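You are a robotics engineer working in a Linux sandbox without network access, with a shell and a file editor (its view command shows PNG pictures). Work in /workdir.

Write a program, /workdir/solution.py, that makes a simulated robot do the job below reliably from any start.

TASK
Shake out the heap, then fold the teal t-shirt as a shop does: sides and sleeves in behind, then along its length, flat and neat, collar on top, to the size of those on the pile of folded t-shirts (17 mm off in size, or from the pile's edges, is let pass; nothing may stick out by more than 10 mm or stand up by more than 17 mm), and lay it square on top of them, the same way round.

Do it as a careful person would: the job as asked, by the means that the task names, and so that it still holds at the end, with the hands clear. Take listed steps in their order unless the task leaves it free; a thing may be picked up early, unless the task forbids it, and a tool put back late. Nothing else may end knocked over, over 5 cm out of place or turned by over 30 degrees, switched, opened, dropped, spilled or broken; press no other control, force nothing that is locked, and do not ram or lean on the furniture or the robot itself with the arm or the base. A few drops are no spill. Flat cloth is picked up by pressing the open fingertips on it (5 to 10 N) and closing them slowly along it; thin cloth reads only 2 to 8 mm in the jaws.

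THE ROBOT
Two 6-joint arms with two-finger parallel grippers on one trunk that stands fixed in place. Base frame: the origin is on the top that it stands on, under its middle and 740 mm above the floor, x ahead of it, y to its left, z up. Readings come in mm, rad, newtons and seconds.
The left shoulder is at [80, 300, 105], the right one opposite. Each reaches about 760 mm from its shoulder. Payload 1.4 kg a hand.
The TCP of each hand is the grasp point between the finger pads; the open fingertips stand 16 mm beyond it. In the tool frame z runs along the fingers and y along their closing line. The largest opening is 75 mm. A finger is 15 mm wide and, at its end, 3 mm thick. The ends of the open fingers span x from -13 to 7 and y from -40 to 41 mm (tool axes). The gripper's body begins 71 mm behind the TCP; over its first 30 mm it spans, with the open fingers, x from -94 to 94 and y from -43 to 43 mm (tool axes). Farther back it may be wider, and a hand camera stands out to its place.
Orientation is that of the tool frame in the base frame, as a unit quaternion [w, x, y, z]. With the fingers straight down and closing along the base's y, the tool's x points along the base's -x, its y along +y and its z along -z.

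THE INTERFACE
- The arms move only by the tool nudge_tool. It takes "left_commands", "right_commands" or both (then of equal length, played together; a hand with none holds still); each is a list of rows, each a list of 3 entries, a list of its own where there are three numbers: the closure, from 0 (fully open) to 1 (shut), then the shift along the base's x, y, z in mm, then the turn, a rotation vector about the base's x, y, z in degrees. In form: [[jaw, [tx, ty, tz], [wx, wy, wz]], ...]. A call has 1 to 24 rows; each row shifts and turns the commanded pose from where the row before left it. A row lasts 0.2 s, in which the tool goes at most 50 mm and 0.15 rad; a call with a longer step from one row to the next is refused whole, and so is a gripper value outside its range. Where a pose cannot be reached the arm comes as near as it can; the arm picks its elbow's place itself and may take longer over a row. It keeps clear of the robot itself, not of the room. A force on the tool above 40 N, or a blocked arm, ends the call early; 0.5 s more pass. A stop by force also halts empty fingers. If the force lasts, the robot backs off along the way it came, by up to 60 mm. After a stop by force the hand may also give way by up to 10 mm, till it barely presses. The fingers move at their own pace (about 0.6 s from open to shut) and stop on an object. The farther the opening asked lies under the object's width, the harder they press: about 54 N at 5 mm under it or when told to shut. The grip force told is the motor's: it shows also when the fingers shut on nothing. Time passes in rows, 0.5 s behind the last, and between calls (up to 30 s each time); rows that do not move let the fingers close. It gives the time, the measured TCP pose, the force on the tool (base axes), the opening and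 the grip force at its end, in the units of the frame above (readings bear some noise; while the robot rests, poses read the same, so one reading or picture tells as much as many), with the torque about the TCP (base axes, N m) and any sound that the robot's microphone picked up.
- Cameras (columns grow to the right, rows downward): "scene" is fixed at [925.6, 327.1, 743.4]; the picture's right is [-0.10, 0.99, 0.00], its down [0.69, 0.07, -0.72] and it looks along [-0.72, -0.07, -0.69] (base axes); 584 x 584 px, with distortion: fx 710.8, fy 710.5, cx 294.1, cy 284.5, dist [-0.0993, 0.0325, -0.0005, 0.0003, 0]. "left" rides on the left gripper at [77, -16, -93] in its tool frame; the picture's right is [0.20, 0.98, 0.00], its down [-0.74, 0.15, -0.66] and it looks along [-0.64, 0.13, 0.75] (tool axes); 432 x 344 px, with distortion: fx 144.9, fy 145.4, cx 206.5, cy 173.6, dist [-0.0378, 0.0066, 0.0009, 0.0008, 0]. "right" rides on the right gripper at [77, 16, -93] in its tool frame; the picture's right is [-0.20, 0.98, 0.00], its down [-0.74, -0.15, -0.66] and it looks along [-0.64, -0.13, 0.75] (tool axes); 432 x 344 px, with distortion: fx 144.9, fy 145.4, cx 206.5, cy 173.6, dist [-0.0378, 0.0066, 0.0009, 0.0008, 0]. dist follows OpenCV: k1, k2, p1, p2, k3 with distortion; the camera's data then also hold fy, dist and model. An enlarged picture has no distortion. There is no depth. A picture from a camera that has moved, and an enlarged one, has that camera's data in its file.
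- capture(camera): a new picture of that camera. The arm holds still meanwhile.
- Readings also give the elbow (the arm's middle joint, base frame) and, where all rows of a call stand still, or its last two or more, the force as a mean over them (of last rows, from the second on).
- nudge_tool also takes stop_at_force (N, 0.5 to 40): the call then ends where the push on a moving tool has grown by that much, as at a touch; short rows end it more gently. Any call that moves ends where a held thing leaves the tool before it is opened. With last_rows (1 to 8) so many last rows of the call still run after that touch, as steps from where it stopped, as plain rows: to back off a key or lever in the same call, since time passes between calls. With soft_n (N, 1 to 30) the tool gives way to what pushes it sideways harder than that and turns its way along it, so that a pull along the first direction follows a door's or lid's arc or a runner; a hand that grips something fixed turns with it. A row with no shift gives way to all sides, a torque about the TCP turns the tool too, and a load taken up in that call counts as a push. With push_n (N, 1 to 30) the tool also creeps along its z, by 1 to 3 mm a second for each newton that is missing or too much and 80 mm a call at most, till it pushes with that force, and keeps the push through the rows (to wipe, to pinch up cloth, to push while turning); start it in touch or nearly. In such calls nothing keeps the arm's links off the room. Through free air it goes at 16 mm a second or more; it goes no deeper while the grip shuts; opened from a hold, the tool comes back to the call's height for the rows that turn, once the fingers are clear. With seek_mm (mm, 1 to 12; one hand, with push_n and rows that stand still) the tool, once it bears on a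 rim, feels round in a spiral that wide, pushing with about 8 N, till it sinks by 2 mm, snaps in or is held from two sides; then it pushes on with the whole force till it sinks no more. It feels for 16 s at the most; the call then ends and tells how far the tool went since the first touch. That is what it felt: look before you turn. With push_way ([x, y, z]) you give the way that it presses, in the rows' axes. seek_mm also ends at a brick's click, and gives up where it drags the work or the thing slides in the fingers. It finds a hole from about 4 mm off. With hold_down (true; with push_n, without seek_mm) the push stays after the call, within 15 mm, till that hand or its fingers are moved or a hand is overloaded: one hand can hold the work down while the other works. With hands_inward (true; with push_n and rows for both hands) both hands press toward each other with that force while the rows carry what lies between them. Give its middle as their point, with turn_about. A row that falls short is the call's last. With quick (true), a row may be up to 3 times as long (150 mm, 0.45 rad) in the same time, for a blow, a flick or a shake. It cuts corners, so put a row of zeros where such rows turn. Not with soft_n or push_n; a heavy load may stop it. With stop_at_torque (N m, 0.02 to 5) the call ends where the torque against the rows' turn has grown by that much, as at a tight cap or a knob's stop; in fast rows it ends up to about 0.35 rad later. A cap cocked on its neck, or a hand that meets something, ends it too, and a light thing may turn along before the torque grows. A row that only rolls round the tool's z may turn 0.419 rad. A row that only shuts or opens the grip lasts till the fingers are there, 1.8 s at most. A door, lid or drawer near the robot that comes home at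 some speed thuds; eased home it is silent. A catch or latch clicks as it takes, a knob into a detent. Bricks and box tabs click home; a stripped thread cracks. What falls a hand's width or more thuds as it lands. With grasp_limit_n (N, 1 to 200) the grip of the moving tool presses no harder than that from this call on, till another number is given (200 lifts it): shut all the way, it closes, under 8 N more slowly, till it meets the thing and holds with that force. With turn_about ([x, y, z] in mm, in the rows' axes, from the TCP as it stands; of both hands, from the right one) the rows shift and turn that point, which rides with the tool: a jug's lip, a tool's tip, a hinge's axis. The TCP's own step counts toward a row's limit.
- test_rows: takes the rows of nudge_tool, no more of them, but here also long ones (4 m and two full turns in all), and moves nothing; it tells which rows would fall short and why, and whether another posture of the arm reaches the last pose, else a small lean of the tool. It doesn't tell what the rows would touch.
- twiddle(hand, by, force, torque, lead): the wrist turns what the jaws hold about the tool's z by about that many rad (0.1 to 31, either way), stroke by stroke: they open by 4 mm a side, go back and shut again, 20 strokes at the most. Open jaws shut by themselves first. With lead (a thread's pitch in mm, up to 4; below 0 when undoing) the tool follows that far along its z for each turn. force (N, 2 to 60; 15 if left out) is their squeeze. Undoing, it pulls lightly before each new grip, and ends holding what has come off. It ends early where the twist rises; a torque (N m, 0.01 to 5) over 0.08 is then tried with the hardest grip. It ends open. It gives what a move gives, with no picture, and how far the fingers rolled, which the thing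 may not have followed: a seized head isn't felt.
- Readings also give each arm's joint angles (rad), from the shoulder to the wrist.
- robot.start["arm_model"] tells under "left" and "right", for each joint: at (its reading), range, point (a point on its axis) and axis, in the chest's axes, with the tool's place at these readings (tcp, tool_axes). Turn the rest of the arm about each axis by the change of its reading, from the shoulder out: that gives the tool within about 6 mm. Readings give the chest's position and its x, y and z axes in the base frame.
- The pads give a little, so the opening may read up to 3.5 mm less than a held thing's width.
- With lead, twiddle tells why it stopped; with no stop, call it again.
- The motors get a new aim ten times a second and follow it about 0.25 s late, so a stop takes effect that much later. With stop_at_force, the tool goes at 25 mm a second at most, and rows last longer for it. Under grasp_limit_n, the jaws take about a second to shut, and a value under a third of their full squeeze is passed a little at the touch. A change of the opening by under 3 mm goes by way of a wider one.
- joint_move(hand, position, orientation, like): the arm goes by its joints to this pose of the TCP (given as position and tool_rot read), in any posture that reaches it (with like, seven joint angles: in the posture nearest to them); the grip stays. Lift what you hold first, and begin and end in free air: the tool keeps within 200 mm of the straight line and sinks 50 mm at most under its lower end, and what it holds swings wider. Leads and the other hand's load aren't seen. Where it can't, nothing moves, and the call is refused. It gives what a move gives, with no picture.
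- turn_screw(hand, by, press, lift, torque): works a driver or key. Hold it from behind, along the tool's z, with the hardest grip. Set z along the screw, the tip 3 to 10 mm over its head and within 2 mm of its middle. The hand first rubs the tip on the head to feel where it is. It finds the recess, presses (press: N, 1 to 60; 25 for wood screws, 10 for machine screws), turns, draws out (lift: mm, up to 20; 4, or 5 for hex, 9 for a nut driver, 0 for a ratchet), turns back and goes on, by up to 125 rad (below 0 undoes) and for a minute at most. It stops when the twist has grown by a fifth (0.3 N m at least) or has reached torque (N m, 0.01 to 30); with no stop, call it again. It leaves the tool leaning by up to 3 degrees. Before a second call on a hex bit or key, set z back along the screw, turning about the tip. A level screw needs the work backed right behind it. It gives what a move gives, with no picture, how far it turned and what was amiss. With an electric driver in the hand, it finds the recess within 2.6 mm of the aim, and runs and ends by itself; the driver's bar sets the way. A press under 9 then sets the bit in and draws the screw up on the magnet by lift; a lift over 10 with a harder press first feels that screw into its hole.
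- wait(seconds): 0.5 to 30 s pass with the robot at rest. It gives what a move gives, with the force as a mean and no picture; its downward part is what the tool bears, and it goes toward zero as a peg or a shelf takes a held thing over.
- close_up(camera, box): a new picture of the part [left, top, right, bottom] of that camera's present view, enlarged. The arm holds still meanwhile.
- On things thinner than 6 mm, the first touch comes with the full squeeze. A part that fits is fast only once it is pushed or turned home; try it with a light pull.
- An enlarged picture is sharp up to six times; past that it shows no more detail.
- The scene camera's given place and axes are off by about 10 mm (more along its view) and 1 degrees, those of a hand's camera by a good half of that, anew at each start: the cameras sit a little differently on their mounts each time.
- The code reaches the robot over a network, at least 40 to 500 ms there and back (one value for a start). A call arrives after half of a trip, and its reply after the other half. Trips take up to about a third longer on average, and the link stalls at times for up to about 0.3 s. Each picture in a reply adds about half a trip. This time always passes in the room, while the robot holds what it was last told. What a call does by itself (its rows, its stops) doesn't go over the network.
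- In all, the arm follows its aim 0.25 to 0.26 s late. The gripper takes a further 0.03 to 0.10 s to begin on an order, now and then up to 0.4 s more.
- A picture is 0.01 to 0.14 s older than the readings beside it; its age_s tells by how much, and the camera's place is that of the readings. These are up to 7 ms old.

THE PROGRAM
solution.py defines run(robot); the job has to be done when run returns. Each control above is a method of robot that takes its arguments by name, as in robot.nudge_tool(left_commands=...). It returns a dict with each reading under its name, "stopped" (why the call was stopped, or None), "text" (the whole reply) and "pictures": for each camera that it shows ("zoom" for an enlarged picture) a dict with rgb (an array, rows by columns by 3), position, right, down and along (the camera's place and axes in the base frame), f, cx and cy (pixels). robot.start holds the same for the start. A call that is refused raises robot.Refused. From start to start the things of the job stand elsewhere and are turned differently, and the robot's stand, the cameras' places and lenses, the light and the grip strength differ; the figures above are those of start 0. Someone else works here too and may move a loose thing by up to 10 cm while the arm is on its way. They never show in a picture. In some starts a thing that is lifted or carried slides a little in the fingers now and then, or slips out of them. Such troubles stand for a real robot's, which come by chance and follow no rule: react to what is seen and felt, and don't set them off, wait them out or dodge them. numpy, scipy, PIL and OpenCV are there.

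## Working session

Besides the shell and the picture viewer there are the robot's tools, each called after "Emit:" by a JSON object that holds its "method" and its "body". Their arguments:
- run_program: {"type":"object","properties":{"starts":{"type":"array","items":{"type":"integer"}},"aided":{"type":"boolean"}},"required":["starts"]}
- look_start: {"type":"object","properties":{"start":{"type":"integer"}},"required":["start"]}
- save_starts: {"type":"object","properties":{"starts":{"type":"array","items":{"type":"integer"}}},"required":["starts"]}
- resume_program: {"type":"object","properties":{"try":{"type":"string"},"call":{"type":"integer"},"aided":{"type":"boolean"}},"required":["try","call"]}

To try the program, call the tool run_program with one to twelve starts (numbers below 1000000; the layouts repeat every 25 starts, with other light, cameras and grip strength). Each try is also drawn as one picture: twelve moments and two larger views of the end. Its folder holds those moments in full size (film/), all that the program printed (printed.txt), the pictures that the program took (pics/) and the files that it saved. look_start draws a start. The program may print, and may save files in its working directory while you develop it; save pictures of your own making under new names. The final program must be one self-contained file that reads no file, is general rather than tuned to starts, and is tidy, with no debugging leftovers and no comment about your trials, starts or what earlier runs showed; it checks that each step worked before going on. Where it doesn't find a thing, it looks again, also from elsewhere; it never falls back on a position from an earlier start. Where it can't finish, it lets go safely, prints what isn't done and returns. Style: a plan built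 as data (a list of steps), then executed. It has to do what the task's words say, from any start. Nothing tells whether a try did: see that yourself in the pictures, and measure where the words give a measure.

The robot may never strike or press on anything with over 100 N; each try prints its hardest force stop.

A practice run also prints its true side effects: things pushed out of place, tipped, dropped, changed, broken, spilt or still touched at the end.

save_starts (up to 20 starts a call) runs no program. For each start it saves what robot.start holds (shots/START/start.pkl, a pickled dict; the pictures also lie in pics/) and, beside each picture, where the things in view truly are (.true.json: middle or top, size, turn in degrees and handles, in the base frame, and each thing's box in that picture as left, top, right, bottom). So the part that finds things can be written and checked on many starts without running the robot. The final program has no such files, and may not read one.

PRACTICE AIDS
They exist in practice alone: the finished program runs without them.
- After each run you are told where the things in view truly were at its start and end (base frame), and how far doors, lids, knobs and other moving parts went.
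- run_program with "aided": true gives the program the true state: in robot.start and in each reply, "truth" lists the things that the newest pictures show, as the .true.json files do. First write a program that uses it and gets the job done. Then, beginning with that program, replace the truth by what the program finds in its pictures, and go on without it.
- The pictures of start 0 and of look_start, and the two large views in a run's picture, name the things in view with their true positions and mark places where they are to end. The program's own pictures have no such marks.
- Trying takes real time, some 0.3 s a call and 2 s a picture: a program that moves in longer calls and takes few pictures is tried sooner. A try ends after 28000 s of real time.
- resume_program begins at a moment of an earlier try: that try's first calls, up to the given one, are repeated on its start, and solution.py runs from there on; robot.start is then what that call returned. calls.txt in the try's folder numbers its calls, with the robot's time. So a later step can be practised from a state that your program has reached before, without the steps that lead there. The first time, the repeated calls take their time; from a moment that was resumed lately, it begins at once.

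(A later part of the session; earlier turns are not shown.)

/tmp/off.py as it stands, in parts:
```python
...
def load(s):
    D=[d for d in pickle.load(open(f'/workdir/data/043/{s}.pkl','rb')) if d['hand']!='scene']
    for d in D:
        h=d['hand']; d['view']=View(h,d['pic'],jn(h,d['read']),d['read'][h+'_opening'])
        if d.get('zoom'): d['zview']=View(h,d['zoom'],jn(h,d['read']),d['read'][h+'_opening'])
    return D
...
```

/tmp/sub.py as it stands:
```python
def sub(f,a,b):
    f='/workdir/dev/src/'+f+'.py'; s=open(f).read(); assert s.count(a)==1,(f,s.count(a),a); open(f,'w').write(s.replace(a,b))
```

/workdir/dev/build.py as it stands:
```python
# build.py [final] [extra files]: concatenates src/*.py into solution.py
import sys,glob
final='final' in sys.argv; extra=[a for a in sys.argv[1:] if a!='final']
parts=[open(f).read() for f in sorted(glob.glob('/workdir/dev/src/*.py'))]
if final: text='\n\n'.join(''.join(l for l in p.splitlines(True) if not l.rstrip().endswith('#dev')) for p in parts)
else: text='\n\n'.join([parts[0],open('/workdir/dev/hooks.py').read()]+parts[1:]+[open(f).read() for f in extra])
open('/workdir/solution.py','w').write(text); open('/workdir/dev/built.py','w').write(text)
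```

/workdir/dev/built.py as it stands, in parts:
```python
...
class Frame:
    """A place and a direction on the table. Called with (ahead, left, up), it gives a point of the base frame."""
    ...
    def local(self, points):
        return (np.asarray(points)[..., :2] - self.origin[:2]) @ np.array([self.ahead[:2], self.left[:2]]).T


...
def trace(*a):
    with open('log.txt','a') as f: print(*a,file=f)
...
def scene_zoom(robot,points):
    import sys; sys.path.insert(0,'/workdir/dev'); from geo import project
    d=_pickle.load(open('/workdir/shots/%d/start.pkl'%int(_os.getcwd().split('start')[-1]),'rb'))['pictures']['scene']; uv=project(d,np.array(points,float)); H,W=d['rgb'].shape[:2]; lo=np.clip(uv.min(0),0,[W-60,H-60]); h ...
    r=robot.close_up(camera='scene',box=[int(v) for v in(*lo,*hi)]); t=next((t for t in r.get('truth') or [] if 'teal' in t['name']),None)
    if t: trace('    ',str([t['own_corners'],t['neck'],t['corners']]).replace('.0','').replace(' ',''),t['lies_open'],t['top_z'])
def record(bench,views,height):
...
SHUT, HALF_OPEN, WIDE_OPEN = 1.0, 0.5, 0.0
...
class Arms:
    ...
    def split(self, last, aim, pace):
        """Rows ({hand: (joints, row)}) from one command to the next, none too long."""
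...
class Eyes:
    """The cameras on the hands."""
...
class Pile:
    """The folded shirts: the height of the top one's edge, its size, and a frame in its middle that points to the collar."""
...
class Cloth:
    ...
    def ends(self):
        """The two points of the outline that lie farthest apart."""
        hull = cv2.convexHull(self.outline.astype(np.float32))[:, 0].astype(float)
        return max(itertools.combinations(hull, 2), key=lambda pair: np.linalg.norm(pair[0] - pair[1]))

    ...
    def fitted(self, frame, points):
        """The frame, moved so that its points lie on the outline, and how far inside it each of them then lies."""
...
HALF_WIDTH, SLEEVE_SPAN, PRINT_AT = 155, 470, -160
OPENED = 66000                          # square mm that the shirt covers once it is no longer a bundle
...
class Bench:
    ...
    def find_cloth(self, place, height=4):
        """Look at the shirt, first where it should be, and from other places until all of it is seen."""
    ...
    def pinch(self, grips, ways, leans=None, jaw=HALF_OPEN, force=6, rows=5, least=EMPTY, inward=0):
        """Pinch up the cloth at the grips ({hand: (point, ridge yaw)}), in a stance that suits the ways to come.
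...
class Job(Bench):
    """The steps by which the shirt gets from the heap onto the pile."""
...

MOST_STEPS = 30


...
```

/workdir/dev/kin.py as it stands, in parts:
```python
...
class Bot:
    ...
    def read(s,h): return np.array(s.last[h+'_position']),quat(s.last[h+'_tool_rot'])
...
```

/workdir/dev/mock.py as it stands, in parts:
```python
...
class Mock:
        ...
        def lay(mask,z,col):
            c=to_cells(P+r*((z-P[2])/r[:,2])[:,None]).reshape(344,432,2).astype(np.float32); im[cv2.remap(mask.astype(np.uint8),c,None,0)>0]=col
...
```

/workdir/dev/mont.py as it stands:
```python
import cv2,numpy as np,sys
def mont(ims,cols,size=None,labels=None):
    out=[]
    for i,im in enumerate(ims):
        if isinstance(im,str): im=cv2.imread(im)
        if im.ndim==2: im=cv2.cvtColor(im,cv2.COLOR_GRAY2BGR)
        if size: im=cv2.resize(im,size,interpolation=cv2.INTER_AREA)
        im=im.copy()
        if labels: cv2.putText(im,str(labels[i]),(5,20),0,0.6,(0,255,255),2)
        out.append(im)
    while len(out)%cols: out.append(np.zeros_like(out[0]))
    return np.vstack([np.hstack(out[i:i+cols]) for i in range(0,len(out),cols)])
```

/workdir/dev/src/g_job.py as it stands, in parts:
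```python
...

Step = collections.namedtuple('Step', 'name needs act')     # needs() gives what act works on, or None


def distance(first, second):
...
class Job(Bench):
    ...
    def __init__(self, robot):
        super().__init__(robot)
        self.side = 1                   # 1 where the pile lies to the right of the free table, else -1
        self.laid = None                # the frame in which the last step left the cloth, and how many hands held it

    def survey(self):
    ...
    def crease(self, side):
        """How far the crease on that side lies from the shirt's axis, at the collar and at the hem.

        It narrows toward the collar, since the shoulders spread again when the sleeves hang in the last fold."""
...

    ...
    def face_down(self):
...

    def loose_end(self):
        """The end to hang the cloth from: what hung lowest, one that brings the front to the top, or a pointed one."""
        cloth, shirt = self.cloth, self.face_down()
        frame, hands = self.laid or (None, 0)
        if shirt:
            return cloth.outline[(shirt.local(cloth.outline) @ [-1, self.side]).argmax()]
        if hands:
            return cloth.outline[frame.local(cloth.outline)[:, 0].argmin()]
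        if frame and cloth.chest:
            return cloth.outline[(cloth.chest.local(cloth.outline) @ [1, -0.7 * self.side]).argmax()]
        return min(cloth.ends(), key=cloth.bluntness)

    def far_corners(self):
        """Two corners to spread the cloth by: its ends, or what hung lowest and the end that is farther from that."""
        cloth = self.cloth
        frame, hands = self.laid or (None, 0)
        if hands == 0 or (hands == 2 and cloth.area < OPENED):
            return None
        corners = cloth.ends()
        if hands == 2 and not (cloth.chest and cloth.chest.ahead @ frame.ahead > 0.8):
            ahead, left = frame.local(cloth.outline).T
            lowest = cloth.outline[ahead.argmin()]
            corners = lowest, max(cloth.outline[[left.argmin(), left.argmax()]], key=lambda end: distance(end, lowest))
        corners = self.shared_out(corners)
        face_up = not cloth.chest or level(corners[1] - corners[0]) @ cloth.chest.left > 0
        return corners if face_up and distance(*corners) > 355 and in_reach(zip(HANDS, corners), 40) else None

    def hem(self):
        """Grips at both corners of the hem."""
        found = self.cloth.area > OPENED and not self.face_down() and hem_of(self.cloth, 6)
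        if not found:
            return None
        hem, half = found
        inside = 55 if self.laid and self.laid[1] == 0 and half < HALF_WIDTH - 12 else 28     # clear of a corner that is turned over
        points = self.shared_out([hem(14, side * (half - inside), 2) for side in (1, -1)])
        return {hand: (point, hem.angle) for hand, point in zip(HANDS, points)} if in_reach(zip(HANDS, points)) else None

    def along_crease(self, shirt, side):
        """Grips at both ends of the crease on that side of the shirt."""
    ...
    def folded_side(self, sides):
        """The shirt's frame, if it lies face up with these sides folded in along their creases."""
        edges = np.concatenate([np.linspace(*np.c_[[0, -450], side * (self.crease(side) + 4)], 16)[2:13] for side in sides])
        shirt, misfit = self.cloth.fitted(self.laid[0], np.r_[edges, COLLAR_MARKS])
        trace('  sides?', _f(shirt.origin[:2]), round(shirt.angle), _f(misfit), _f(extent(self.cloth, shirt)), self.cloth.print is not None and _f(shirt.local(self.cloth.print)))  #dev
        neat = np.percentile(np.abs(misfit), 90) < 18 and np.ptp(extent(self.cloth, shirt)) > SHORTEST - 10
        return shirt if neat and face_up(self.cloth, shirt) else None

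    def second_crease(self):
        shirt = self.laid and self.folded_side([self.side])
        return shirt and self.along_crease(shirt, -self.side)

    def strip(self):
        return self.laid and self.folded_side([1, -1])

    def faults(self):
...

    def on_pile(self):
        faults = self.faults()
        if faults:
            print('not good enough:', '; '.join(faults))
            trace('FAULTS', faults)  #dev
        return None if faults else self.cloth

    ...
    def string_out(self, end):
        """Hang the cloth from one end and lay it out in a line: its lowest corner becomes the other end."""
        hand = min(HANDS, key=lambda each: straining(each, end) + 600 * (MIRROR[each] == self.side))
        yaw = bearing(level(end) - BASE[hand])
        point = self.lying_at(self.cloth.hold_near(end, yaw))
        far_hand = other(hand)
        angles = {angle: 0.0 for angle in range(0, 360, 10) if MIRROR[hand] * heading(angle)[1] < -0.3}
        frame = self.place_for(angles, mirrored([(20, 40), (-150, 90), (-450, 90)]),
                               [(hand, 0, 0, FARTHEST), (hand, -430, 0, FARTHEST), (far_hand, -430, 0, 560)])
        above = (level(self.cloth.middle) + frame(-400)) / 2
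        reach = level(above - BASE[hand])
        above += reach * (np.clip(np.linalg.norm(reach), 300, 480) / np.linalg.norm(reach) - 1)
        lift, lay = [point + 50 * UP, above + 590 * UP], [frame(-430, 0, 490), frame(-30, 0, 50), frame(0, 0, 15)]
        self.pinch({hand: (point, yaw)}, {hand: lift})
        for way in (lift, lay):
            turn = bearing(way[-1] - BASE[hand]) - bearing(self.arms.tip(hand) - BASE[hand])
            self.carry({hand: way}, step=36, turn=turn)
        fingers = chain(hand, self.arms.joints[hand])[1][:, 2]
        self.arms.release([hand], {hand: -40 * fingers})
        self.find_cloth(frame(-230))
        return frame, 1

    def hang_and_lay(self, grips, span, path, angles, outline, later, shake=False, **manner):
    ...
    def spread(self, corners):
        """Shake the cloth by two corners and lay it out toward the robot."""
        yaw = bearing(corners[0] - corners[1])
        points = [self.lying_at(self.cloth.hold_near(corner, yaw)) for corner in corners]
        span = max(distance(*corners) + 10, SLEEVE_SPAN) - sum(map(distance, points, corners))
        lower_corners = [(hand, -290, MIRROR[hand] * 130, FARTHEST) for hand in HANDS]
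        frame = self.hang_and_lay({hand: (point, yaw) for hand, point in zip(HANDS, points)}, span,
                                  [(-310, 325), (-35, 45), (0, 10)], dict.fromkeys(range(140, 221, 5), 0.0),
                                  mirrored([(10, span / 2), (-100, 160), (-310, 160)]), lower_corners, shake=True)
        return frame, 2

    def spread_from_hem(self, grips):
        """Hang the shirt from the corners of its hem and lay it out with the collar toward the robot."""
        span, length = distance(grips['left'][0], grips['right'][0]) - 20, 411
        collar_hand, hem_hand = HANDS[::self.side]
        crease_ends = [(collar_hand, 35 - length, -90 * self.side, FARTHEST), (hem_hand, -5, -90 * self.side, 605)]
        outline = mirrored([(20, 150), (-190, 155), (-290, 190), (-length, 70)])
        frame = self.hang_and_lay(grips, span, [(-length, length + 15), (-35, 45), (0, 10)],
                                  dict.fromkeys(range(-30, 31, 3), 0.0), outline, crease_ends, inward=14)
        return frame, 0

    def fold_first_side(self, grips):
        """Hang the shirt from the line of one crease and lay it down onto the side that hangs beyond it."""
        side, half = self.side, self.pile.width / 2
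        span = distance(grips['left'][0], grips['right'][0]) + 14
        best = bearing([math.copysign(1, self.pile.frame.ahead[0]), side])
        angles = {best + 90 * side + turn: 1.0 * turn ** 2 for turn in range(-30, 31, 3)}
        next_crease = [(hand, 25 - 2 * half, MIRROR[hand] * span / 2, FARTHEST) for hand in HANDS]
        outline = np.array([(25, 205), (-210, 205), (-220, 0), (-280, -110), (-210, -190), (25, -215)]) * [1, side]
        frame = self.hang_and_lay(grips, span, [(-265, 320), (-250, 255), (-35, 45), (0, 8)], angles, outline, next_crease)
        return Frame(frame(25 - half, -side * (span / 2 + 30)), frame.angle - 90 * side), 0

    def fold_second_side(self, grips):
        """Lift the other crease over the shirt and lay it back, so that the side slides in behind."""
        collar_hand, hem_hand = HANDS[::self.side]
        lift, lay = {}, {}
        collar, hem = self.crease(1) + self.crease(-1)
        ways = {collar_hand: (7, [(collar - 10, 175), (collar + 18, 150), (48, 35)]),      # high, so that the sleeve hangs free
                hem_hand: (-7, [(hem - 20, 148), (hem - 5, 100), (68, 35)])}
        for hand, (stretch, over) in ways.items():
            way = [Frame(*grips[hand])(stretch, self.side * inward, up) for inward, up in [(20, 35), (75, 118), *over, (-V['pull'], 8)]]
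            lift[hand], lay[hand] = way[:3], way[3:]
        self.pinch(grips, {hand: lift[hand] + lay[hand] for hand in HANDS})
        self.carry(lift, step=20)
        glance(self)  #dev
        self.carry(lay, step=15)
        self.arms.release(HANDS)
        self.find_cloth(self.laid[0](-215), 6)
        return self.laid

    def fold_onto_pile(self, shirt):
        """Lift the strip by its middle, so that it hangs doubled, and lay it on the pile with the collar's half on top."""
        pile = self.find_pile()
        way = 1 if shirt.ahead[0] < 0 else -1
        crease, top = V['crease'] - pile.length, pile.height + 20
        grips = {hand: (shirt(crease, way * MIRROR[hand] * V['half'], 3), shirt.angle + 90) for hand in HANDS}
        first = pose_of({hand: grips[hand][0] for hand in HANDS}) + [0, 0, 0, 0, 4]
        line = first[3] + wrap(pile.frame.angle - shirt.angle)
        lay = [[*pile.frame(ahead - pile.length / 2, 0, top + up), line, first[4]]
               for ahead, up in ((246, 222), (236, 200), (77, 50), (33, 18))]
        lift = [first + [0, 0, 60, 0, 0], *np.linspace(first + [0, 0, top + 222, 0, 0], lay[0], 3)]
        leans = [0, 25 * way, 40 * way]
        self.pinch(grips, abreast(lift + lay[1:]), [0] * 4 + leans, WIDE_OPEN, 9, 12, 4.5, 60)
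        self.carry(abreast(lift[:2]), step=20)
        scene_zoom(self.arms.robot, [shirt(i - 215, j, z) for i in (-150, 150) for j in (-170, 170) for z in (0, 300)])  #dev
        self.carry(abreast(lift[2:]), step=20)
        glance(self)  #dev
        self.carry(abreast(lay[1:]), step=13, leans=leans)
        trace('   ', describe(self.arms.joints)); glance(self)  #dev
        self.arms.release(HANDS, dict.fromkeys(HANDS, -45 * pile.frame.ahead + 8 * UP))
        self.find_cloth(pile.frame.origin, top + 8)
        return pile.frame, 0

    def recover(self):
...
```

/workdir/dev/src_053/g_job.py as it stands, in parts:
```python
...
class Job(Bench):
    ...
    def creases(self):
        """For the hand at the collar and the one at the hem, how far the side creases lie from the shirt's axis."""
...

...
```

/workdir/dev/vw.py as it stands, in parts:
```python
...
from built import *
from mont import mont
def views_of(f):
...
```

View /workdir/dev/m1.png

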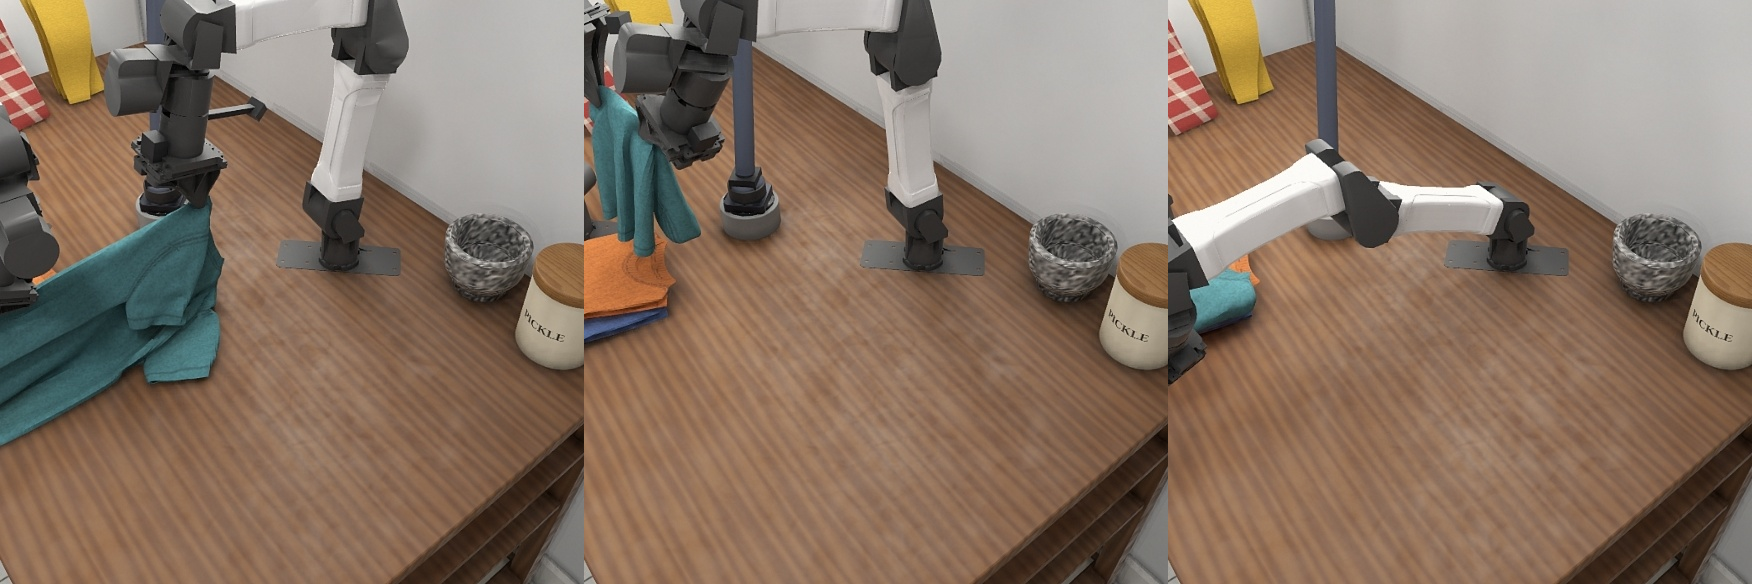

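```bash
cd /workdir/dev; cp -r src src_055; python - <<'E'
import sys; sys.path.insert(0,'/tmp')
from sub import sub
sub('g_job',"""Step = collections.namedtuple('Step', 'name needs act')     # needs() gives what act works on, or None
""","""Laid = collections.namedtuple('Laid', 'how frame')      # how the last step left the shirt, and in which frame
""")
sub('g_job',"""        self.laid = None                # the frame in which the last step left the cloth, and how many hands held it
""","""        self.laid = Laid('heaped', None)
        self.rounds = 0                 # how often the shirt has been laid on the pile
""")
sub('g_job',"""        cloth, shirt = self.cloth, self.face_down()
        frame, hands = self.laid or (None, 0)
        if shirt:
            return cloth.outline[(shirt.local(cloth.outline) @ [-1, self.side]).argmax()]
        if hands:
            return cloth.outline[frame.local(cloth.outline)[:, 0].argmin()]
        if frame and cloth.chest:
""","""        cloth, shirt, (how, frame) = self.cloth, self.face_down(), self.laid
        if shirt:
            return cloth.outline[(shirt.local(cloth.outline) @ [-1, self.side]).argmax()]
        if how in ('loosened', 'strung', 'spread'):
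            return cloth.outline[frame.local(cloth.outline)[:, 0].argmin()]
        if how != 'heaped' and cloth.chest:
""")
sub('g_job',"""        cloth = self.cloth
        frame, hands = self.laid or (None, 0)
        if hands == 0 or (hands == 2 and cloth.area < OPENED):
            return None
        corners = cloth.ends()
        if hands == 2 and not""","""        cloth, (how, frame) = self.cloth, self.laid
        if not (how == 'strung' or (how == 'spread' and cloth.area > OPENED)):
            return None
        corners = cloth.ends()
        if how == 'spread' and not""")
sub('g_job',"""        inside = 55 if self.laid and self.laid[1] == 0 and half < HALF_WIDTH - 12 else 28     # clear of a corner that is turned over
""","""        inside = 55 if self.laid.how == 'flat' and half < HALF_WIDTH - 12 else 28       # clear of a corner that is turned over
""")
sub('g_job',"self.cloth.fitted(self.laid[0], np.r_[edges","self.cloth.fitted(self.laid.frame, np.r_[edges")
sub('g_job',"""        shirt = self.laid and self.folded_side([self.side])
        return shirt and self.along_crease(shirt, -self.side)

    def strip(self):
        return self.laid and self.folded_side([1, -1])
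""","""        shirt = self.folded_side([self.side])
        return shirt and self.along_crease(shirt, -self.side)

    def strip(self):
        return self.folded_side([1, -1])
""")
sub('g_job','''        """The shirt's frame, if it lies face up with these sides folded in along their creases."""
''','''        """The shirt's frame, if it lies face up with these sides folded in along their creases."""
        if self.laid.how != 'folded':
            return None
''')
sub('g_job',"        return frame, 1\n","        return Laid('loosened' if self.laid.how in ('folded', 'piled') else 'strung', frame)\n")
sub('g_job',"        return frame, 2\n","        return Laid('spread', frame)\n")
sub('g_job',"        return frame, 0\n","        return Laid('flat', frame)\n")
sub('g_job',"        return Frame(frame(25 - half, -side * (span / 2 + 30)), frame.angle - 90 * side), 0\n","        return Laid('folded', Frame(frame(25 - half, -side * (span / 2 + 30)), frame.angle - 90 * side))\n")
sub('g_job',"self.find_cloth(self.laid[0](-215), 6)","self.find_cloth(self.laid.frame(-215), 6)")
sub('g_job',"        return pile.frame, 0\n","        return Laid('piled', pile.frame)\n")
s=open('src/g_job.py').read()
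a=s.index("        collar, hem = self.crease(1) + self.crease(-1)"); b=s.index("        self.pinch(grips, {hand: lift[hand] + lay[hand]")
s=s[:a]+"""        collar, hem = self.pile.width - np.array([26, 22])
        for hand, stretch, rise, peak in ((collar_hand, 7, collar, collar + 36), (hem_hand, -7, hem, hem)):    # the sleeve must hang free
            way = [Frame(*grips[hand])(stretch, self.side * inward, up)
                   for inward, up in ((20, 35), (80, 115), (rise - 12, peak), (rise, rise), (25, 32), (0, 8))]
            lift[hand], lay[hand] = way[:3], way[3:]
"""+s[b:]
open('src/g_job.py','w').write(s)
sub('g_job',"[0] * 4 + leans, WIDE_OPEN, 9, 12, 4.5, 60)","[0] * 4 + leans, jaw=WIDE_OPEN, force=9, rows=12, least=4.5)")
sub('g_job',"""        self.find_cloth(pile.frame.origin, top + 8)
""","""        self.rounds += 1
        self.find_cloth(pile.frame.origin, top + 8)
""")
sub('g_job',"""    def on_pile(self):
        faults = self.faults()
""","""    def on_pile(self):
        if self.laid.how != 'piled':
            return None
        faults = self.faults()
""")
sub('h_run',"MOST_STEPS = 30\n","""Step = collections.namedtuple('Step', 'name needs act')     # needs() gives what act works on, or None
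MOST_STEPS = 30
""")
E
grep -n "def creases" -A6 src_053/g_job.py; sed -n '/def along_crease/,/return {hand/p' src_053/g_job.py; cat mock.py | head -70
```

```text
27:    def creases(self):
28-        """For the hand at the collar and the one at the hem, how far the side creases lie from the shirt's axis."""
29-        return dict(zip(HANDS[::self.side], (self.pile.width / 2 + V['collar'], self.pile.width / 2 + V['hem'])))
30-
31-    # what the steps need to see
32-
33-    def face_down(self):
    def along_crease(self, shirt, side):
        """Grips at both ends of the crease on that side of the shirt."""
        (collar_hand, collar), (hem_hand, hem) = self.creases().items()
        spots = shirt.place(np.linspace((0, side * collar), (-450, side * hem), 226))
        footing = self.cloth.footing(spots, shirt.angle)
        if (footing > 12).sum() < 150:
            return None
        points = {collar_hand: spots[footing > 5][0], hem_hand: spots[footing > 12][-1]}
        return {hand: (level(point, 2), shirt.angle) for hand, point in points.items()} if in_reach(points.items()) else None
# kinematic stand-in that draws a flat picture of the table; only to catch slips in the code
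import sys,os,glob,runpy,pickle,time; sys.path.insert(0,'/workdir/dev')
import numpy as np, cv2, math
from scipy.spatial.transform import Rotation as Rot
import built as B
from built import *
from scipy.optimize import least_squares
def jn(hand,a):
    sign=MIRROR[hand]; return np.array([sign*a[0],a[1],a[3],a[4],sign*(a[5]-math.pi/2),sign*a[6]])
class Mock:
    class Refused(Exception): pass
    def __init__(s,cloths,pile=((278,-161),134),square=False):
        s.table=((MAP[...,0]<780)&(MAP[...,1]>-410)&(MAP[...,1]<410)&(np.linalg.norm(MAP-[690,-290],axis=-1)>70)&(np.linalg.norm(MAP-[700,-140],axis=-1)>70)) if square else (MAP.sum(-1)<990)&(MAP[...,0]-MAP[...,1]<650)&(np.linalg.norm(MAP-[60,300],axis=-1)>90)&(np.linalg.norm(MAP-[150,580],axis=-1)>130)
        s.st=pickle.load(open('/workdir/shots/8/start.pkl','rb')); s.q={h:jn(h,s.st[h+'_joint angles']) for h in HANDS}; s.jaw=dict.fromkeys(HANDS,0.); s.t=0; s.cloths=cloths; s.n=0; s.shown=-1; s.held=False
        s.p={h:chain(h,s.q[h])[:2] for h in HANDS}; s.mount={h:View(h,s.st['pictures'][h],s.q[h],75) for h in HANDS}; s.pile=Frame(*pile); s.start=s.out(); s.start['pictures']=s.st['pictures']; s.worst=99
    def out(s):
        r=dict(text='',stopped=None,time_s=round(s.t,1))
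        for h in HANDS:
            q,g=s.q[h],MIRROR[h]; r[h+'_joint angles']=[g*q[0],q[1],0,q[2],q[3],g*q[4]+math.pi/2,g*q[5]]; r[h+'_opening']=round(max(75*(1-s.jaw[h]),6.5 if s.held else 0),1); r[h+'_force']=[0,0,0]
        return r
    def solve(s,h):
        p,R=s.p[h]
        def f(q): t,A,_=chain(h,q); return np.r_[t-p,200*Rot.from_matrix(A@R.T).as_rotvec()]
        s.q[h]=least_squares(f,s.q[h],method='lm').x
    def nudge_tool(s,left_commands=None,right_commands=None,quick=False,**k):
        for i in range(len(left_commands or right_commands)):
            for h,c in(('left',left_commands),('right',right_commands)):
                if not c: continue
                j,d,w=c[i]; assert len(c)<=24 and 0<=j<=1 and np.linalg.norm(d)<=50*(3 if quick else 1) and np.radians(np.linalg.norm(w))<=.15*(3 if quick else 1),(j,d,w)
                s.p[h]=(s.p[h][0]+d,Rot.from_rotvec(w,degrees=True).as_matrix()@s.p[h][1]); s.solve(h)
                if j==1 and s.jaw[h]<1 and s.p[h][0][2]<45: s.held=True
                if j<1 and s.jaw[h]==1 and s.held: s.held=False; s.n=min(s.n+1,len(s.cloths)-1)
                s.jaw[h]=j
            g=gaps(*[chain(h,s.q[h])[2] for h in HANDS]).min(); s.worst=min(s.worst,g)
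            if g<18: B.trace('   GAP',round(g),'row',i)
        s.t+=.7+.2*len(left_commands or right_commands); return s.out()
    def joint_move(s,hand,position,orientation,like=None): s.q[hand]=jn(hand,like); s.p[hand]=chain(hand,s.q[hand])[:2]; return s.out()
    def wait(s,seconds): return s.out()
    def draw(s,h):
        d=dict(s.st['pictures'][h]); m=s.mount[h]; t,R,_=chain(h,s.q[h]); P=t+R@m.mount; A=R@m.aim; d.update(position=P,right=A[:,0],down=A[:,1],along=A[:,2])
        v,u=np.mgrid[:344,:432]; r=m.rays(np.c_[u.ravel(),v.ravel()])@A.T; r[:,2]=np.minimum(r[:,2],-1e-3); im=np.zeros((344,432,3),np.uint8)+np.uint8([150,150,150])
        def lay(mask,z,col):
            c=to_cells(P+r*((z-P[2])/r[:,2])[:,None]).reshape(344,432,2).astype(np.float32); im[cv2.remap(mask.astype(np.uint8),c,None,0)>0]=col
        lay(s.table,0,(150,110,84))
        lay(filled(s.pile.place([(-108,87),(92,87),(108,49),(100,0),(108,-49),(92,-87),(-108,-87)])),32,(230,130,70))
        if s.shown!=s.n: s.now=s.cloths[s.n](); s.shown=s.n
        o,sun,z=s.now; lay(filled(o),z,(70,130,135))
        if sun is not None: lay(filled(sun),z,(230,215,170))
        d['rgb']=im; return d
    def capture(s,camera): return dict(pictures={camera:s.draw(camera) if camera!='scene' else s.st['pictures']['scene']})
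    def close_up(s,camera,box): return dict(pictures={'zoom':s.draw(camera) if camera!='scene' else None})
def go(cloths,**k):
    os.makedirs('/tmp/mock_start8',exist_ok=True); os.chdir('/tmp/mock_start8'); os.system('rm -f *'); open('log.txt','w')
    B.MOST_STEPS=7; B.calibrated=lambda views:{h:np.zeros(12) for h in HANDS}; m=Mock(cloths,**k); t=time.time(); B.run(m); print('mock ok',round(time.time()-t),'s, robot',round(m.t),'s, least gap',round(m.worst))

half=[(-430,0),(-430,155),(-195,152),(-215,200),(-110,235),(-38,124),(-25,98),(-11,70),(0,53),(-10,0)]; T=np.array(half+[(a,-b) for a,b in half[-2:0:-1]],float)
PR=np.array([(-205,50),(-105,50),(-105,-50),(-205,-50)],float)
def whole(pile,heap=(490,146),square=False):
    L={}; pf=B.Bench.place_for
    def spy(self,*a): L['f']=pf(self,*a); L['job']=self; return L['f']
    B.Bench.place_for=spy; side=1 if pile[0][1]<0 else -1
    def st(F,poly,pr=None,z=4): return F.place(np.array(poly,float)),None if pr is None else F.place(pr),z
    def q(): f=L['f']; return st(Frame(f(25-430),f.angle+180),T,PR)
    def one():
        f=L['f']; h=T.copy(); h[:,1]=np.minimum(T[:,1]*side,92)*side; L['F']=Frame(f(25-90,-side*215),f.angle-90*side); return st(L['F'],h,PR)
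    def two(): h=T.copy(); h[:,1]=np.clip(T[:,1],-92,92); return st(L['F'],h,PR)
    cl=[lambda:st(Frame(heap,0),[(-90,0),(0,110),(90,0),(0,-120)]),lambda:st(L['f'],[(15,20),(-350,80),(-480,0),(-350,-60),(15,-20)]),
        lambda:st(L['f'],[(15,240),(-60,235),(-90,155),(-330,155),(-330,-155),(-90,-155),(-60,-235),(15,-240)]),q,one,two,lambda:st(Frame(*pile),[(-110,92),(110,92),(110,-92),(-110,-92)],z=55)]
    go(cl,pile=pile,square=square); B.Bench.place_for=pf
if __name__=='__main__':
```

```bash
cd /workdir/dev; cat > x_var.py <<'E'
_S=[1,3,6,7,9,10,12,14,17,18,20,23]; _i=_S.index(_START) if _START in _S else _START
V.update(half=(41,35)[_i%2],first=-10,second=(-3,1)[_i//2%2],hem=-6,crease=-6)
def out_of_time(taken,index): return (_time.time()-_T0)/60>(47 if index>2 else 43)
_faults=Job.faults
Job.faults=lambda self:_faults(self)+['forced']
_run=run
def run(robot):
    trace('VARIANT',V)
    try: _run(robot)
    except Exception:
        import traceback; trace('CRASH',traceback.format_exc())
    trace('END min',round((_time.time()-_T0)/60))
E
python build.py x_var.py; tail -12 mock.py; (python mock.py a "dict(half=35)" > /tmp/ma.txt 2>&1; cp /tmp/mock_start8/log.txt /tmp/ma.log); cat /tmp/ma.txt; grep -E "OP|GAP|CRASH|Error|stance|RESULT" /tmp/ma.log | cut -c1-150
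```

```text
    B.Bench.place_for=spy; side=1 if pile[0][1]<0 else -1
    def st(F,poly,pr=None,z=4): return F.place(np.array(poly,float)),None if pr is None else F.place(pr),z
    def q(): f=L['f']; return st(Frame(f(25-430),f.angle+180),T,PR)
    def one():
        f=L['f']; h=T.copy(); h[:,1]=np.minimum(T[:,1]*side,92)*side; L['F']=Frame(f(25-90,-side*215),f.angle-90*side); return st(L['F'],h,PR)
    def two(): h=T.copy(); h[:,1]=np.clip(T[:,1],-92,92); return st(L['F'],h,PR)
    cl=[lambda:st(Frame(heap,0),[(-90,0),(0,110),(90,0),(0,-120)]),lambda:st(L['f'],[(15,20),(-350,80),(-480,0),(-350,-60),(15,-20)]),
        lambda:st(L['f'],[(15,240),(-60,235),(-90,155),(-330,155),(-330,-155),(-90,-155),(-60,-235),(15,-240)]),q,one,two,lambda:st(Frame(*pile),[(-110,92),(110,92),(110,-92),(-110,-92)],z=55)]
    go(cl,pile=pile,square=square); B.Bench.place_for=pf
if __name__=='__main__':
    P={'a':((278,-161),134),'b':((208,-90),138),'c':((244,-122),107),'d':((257,-171),152),'e':((230,-190),167),'s':((244,195),7)}[sys.argv[1]]
    B.V.update(eval(sys.argv[2]) if len(sys.argv)>2 else {}); whole(P,(163,-131) if sys.argv[1]=='s' else (490,146),sys.argv[1]=='s')
string the heap out
shake it out by two corners
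lay it flat from its hem
fold the first side in behind
fold the second side in behind
fold it along its length onto the pile
not good enough: it is not the right way round; forced
string the heap out
Not done: the teal shirt is not neatly folded on the pile.
mock ok 56 s, robot 310 s, least gap 22
OP string the heap out min 0
  stance 156 ['l yaw -32 tilt 30 lean -0']
OP shake it out by two corners min 0
  stance 41 ['l yaw 78 tilt 30 lean 0', 'r yaw 78 tilt 21 lean 0']
OP lay it flat from its hem min 0
  stance 211 ['l yaw -30 tilt 12 lean 0', 'r yaw -30 tilt 5 lean 0']
OP fold the first side in behind min 0
  stance 66 ['l yaw -29 tilt 17 lean 0', 'r yaw 149 tilt -19 lean -0']
OP fold the second side in behind min 1
  stance 11 ['l yaw -45 tilt 5 lean 0', 'r yaw 138 tilt -28 lean 0']
OP fold it along its length onto the pile min 1
  stance 319 ['l yaw 56 tilt -39 lean 1', 'r yaw 53 tilt 25 lean -0']
RESULT back,right,front,left -6,-1,-4,-3 size -11,-4 bulges 2,1,2 hump 6.0 pile 218 176 31.5
OP string the heap out min 1
  stance 235 ['l yaw -53 tilt 29 lean -0']
```

```bash
cd /workdir/dev; cat > /tmp/d1.py <<'E'
import sys,re,glob,json; sys.path.insert(0,'/workdir/dev')
from vw import *
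def edges(o,F,aa):
    a,l=F.local(o).T; out=[]
    for x in aa:
        m=np.abs(a-x)<5; out.append((l[m].max(),l[m].min()) if m.any() else (np.nan,np.nan))
    return np.array(out)
for run in sys.argv[1:]:
  for d in sorted(glob.glob(f'/workdir/data/{run}/*'),key=lambda x:int(x.split('/')[-1])):
    L=open(d+'/log.txt').read(); parts=L.split('OP '); var=re.search(r'VARIANT (.*)',L); var=eval(var.group(1)) if var else {}
    for i,p in enumerate(parts):
        if p.startswith('fold it along') and 'SEEN' in p and glob.glob(d+'/k*_pile.pkl') and parts[i-1].startswith('fold the second') and not d.endswith('/24'):
            pre=parts[i-1]; m=re.findall(r'sides\? (-?\d+),(-?\d+) (-?\d+)',pre)[-1]; F=Frame((int(m[0]),int(m[1])),int(m[2]))
            ld=lambda q,j: pickle.load(open(f"{d}/k{re.findall(r'SEEN k([0-9]+)',q)[j]}_cloth.pkl",'rb'))
            c=ld(pre,-1); oc=F.local(np.array(c['truth']['own_corners'])); nk=F.local(np.array(c['truth']['neck'])); e=edges(c['outline'],F,[-60])[0]
            sl=sorted(oc,key=lambda x:-x[0])[:2]; idx=sorted(range(4),key=lambda j:-oc[j][0])[:2]; idx=sorted(idx,key=lambda j:oc[j][1])   # first sleeve ends on the right
            k=re.findall(r'SEEN k(\d+)',p)[0]; fp=[f for f in sorted(glob.glob(d+'/k*_pile.pkl')) if f<f'{d}/k{k}'][-1]; dd,V_=views_of(fp); ey=Eyes.__new__(Eyes); ey.wood=dd['wood']; P=Pile(ey,V_)
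            c2=ld(p,0); n2=P.frame.local(np.array(c2['truth']['neck'])); oc2=P.frame.local(np.array(c2['truth']['own_corners']))-n2+nk
            f=edges(c2['outline'],P.frame,[n2[0]-nk[0]-60])[0]-n2[1]+nk[1]
            op=re.findall(r'shut t=\S+ r\d+ \| \w \S+ e \S+ F \S+ op ([\d.]+) \| \w \S+ e \S+ F \S+ op ([\d.]+)',p)[-1]
            g=lambda v:'%4.0f,%4.0f'%tuple(v)
            print(run,d.split('/')[-1].rjust(2),var.get('half'),op,'| 1st sleeve',g(oc[idx[0]]),'moves',g(oc2[idx[0]]-oc[idx[0]]),'edge %3.0f flare %3.0f'%(e[0],f[0]-e[0]),'| 2nd',g(oc[idx[1]]),'moves',g(oc2[idx[1]]-oc[idx[1]]),'edge %3.0f flare %3.0f'%(-e[1],e[1]-f[1]),'| neck shift %3.0f'%(n2[1]-nk[1]))
E
python /tmp/d1.py 050 052 053 054 055
```

```text
050  5 48 ('8.5', '7.4') | 1st sleeve -103, -95 moves   33,  49 edge  88 flare  -1 | 2nd -120, -22 moves   40,   7 edge  89 flare  21 | neck shift   8
050  9 48 ('7.7', '6.8') | 1st sleeve -121, -70 moves   23,  20 edge  80 flare   8 | 2nd -134, -60 moves   30,   6 edge  77 flare  23 | neck shift  10
050 15 60 ('8.1', '8.9') | 1st sleeve -115, -95 moves   37,  32 edge  96 flare   0 | 2nd -107, -13 moves   11,   7 edge 105 flare  12 | neck shift   9
052  1 58 ('7.8', '7.4') | 1st sleeve -111, -28 moves   25,   9 edge  84 flare  24 | 2nd -102,  20 moves   35,   2 edge  81 flare  30 | neck shift  -2
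052  3 58 ('7.1', '7.1') | 1st sleeve -112, -28 moves   14,  14 edge  78 flare  24 | 2nd -109, -21 moves   19,  22 edge  76 flare  23 | neck shift  -7
052  6 58 ('7.5', '8.1') | 1st sleeve  -81, -24 moves   -1,  17 edge  89 flare   6 | 2nd  -86,  16 moves   26, -35 edge  88 flare  27 | neck shift   3
052  7 58 ('7.9', '6.7') | 1st sleeve -102, -47 moves   35, -28 edge  78 flare  10 | 2nd -103, -39 moves   33,  10 edge 102 flare  21 | neck shift  10
052  8 58 ('7.4', '7.4') | 1st sleeve -102, -55 moves   29,  52 edge  81 flare  29 | 2nd -112, -47 moves   45,  65 edge  85 flare  14 | neck shift -15
052 17 66 ('6.8', '7.2') | 1st sleeve -113, -47 moves   28,  40 edge  85 flare  12 | 2nd -134,  20 moves   63, -14 edge  81 flare  39 | neck shift  -0
052 20 66 ('7.0', '6.3') | 1st sleeve -133, -51 moves   32, -25 edge  78 flare  -7 | 2nd -125, -39 moves   58,  -1 edge  80 flare  28 | neck shift  32
052 21 66 ('7.1', '6.6') | 1st sleeve -105, -20 moves   36,  21 edge  91 flare  15 | 2nd -103,  25 moves   48, -40 edge  85 flare  28 | neck shift  -1
053  1 38 ('6.5', '8.8') | 1st sleeve  -95, -35 moves   12,  27 edge  80 flare  18 | 2nd -103, -19 moves   24,  55 edge  82 flare   5 | neck shift  -3
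053  6 38 ('7.0', '7.4') | 1st sleeve  -85,  10 moves   28,  22 edge  78 flare  32 | 2nd -103,  31 moves    1,  20 edge  82 flare   2 | neck shift -21
053  7 44 ('7.6', '4.5') | 1st sleeve -107, -79 moves   21,  28 edge  76 flare   1 | 2nd -100,   2 moves   36,   5 edge  77 flare  20 | neck shift  10
053  8 32 ('7.5', '7.1') | 1st sleeve -112, -34 moves   32,  51 edge  83 flare  15 | 2nd -108, -25 moves   31, -12 edge  85 flare  12 | neck shift -13
053 12 44 ('6.1', '7.3') | 1st sleeve -100, -47 moves   37,  58 edge  85 flare  18 | 2nd -104, -19 moves   42,  36 edge  86 flare  11 | neck shift -12
053 17 32 ('7.5', '6.7') | 1st sleeve -120, -51 moves   24,  45 edge  81 flare  25 | 2nd -104,  33 moves   37,  -1 edge  85 flare   2 | neck shift -17
053 20 38 ('7.0', '6.9') | 1st sleeve -112, -27 moves   30,  47 edge  86 flare  13 | 2nd  -94,  39 moves   38, -16 edge  86 flare  14 | neck shift  -8
053 21 44 ('7.3', '8.0') | 1st sleeve -119, -40 moves   50,  41 edge  83 flare  17 | 2nd -100,  50 moves   43, -20 edge  84 flare  12 | neck shift  -6
054  1 52 ('7.0', '7.9') | 1st sleeve  -94, -65 moves   23,  60 edge  80 flare  18 | 2nd  -90,  37 moves   18,   7 edge  79 flare   8 | neck shift  -3
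054  5 52 ('7.1', '6.7') | 1st sleeve  -88, -52 moves   21,  15 edge  76 flare   6 | 2nd -101,   6 moves   12,  -1 edge  62 flare  16 | neck shift  -3
054  6 61 ('6.9', '7.4') | 1st sleeve  -84, -74 moves   17,  47 edge  79 flare  26 | 2nd  -87,  20 moves   10,  19 edge  72 flare  15 | neck shift -13
054  7 52 ('6.8', '6.8') | 1st sleeve -107,  -1 moves   56, -34 edge  72 flare  10 | 2nd -112,  29 moves   19,   2 edge  72 flare  24 | neck shift  12
054  8 61 ('0.1', '5.6') | 1st sleeve  -90, -50 moves   13, -26 edge  68 flare  -9 | 2nd  -61,   2 moves    2, -15 edge  77 flare  17 | neck shift -183
054 12 61 ('6.7', '6.3') | 1st sleeve  -92, -17 moves   23, -17 edge  77 flare  22 | 2nd -114, -11 moves   55,  30 edge  69 flare  16 | neck shift -16
054 17 61 ('6.9', '7.0') | 1st sleeve -106, -26 moves   14,  25 edge  90 flare  10 | 2nd -129,  10 moves   74, -12 edge  78 flare  40 | neck shift   2
054 20 52 ('7.4', '7.0') | 1st sleeve -106,  -8 moves   39, -12 edge  82 flare   6 | 2nd  -98,  37 moves   12,  -5 edge  73 flare  31 | neck shift  17
054 21 61 ('6.0', '6.1') | 1st sleeve -129,  -6 moves   45,   2 edge  79 flare  19 | 2nd -105,  34 moves   33,   2 edge  70 flare  32 | neck shift   3
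055  0 51 ('6.1', '6.6') | 1st sleeve  -84, -49 moves   17,  40 edge  75 flare  39 | 2nd  -96,  39 moves   34, -12 edge  78 flare  11 | neck shift -18
055  2 45 ('7.5', '7.2') | 1st sleeve -108, -48 moves   42,  37 edge  74 flare  19 | 2nd  -84,  33 moves   -0,   2 edge  78 flare  10 | neck shift   7
055  4 45 ('7.1', '7.6') | 1st sleeve -119, -61 moves   67,  38 edge  74 flare  22 | 2nd  -91,  15 moves   24, -14 edge  83 flare  29 | neck shift  18
055  5 51 ('6.5', '6.6') | 1st sleeve -106, -47 moves   48,  18 edge  76 flare  29 | 2nd -120,  39 moves   31,  -2 edge  82 flare  12 | neck shift   2
055 11 51 ('6.6', '6.6') | 1st sleeve  -97, -52 moves    5,  11 edge  73 flare  15 | 2nd  -81,  37 moves   24, -13 edge  72 flare  17 | neck shift  11
055 13 45 ('7.2', '6.9') | 1st sleeve  -89, -81 moves    9,  25 edge  81 flare   5 | 2nd  -91,  35 moves    8,   2 edge  75 flare   6 | neck shift   3
055 15 51 ('7.0', '6.9') | 1st sleeve -114, -17 moves   28,  18 edge  81 flare  16 | 2nd -125,  41 moves   20,  -6 edge  77 flare  25 | neck shift -10
055 16 45 ('7.1', '7.3') | 1st sleeve -128, -57 moves   31,  -1 edge  71 flare  16 | 2nd -103,  37 moves    4,   3 edge  78 flare   3 | neck shift   4
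055 19 51 ('7.3', '6.8') | 1st sleeve -114, -47 moves   31,  15 edge  75 flare  20 | 2nd  -99,  41 moves   45, -23 edge  82 flare  12 | neck shift  -6
055 22 45 ('7.6', '7.0') | 1st sleeve  -94, -63 moves   23,  20 edge  85 flare   4 | 2nd -106,  39 moves   19, -14 edge  83 flare  22 | neck shift  16
```

```bash
cd /workdir/dev; sed -i 's/half=(41,35)/half=(38,32)/' x_var.py; python build.py x_var.py; python mock.py d "dict(half=32)" | tail -1; grep -E "GAP|CRASH" /tmp/mock_start8/log.txt | tr '\n' ' '; grep -A1 "OP fold it" /tmp/mock_start8/log.txt | head -0; awk '/OP fold it along/{f=1} f&&/stance/{print; exit}' /tmp/mock_start8/log.txt
```

```text
mock ok 61 s, robot 306 s, least gap 21
  stance 441 ['l yaw 54 tilt -40 lean 1', 'r yaw 52 tilt 26 lean -0']
```

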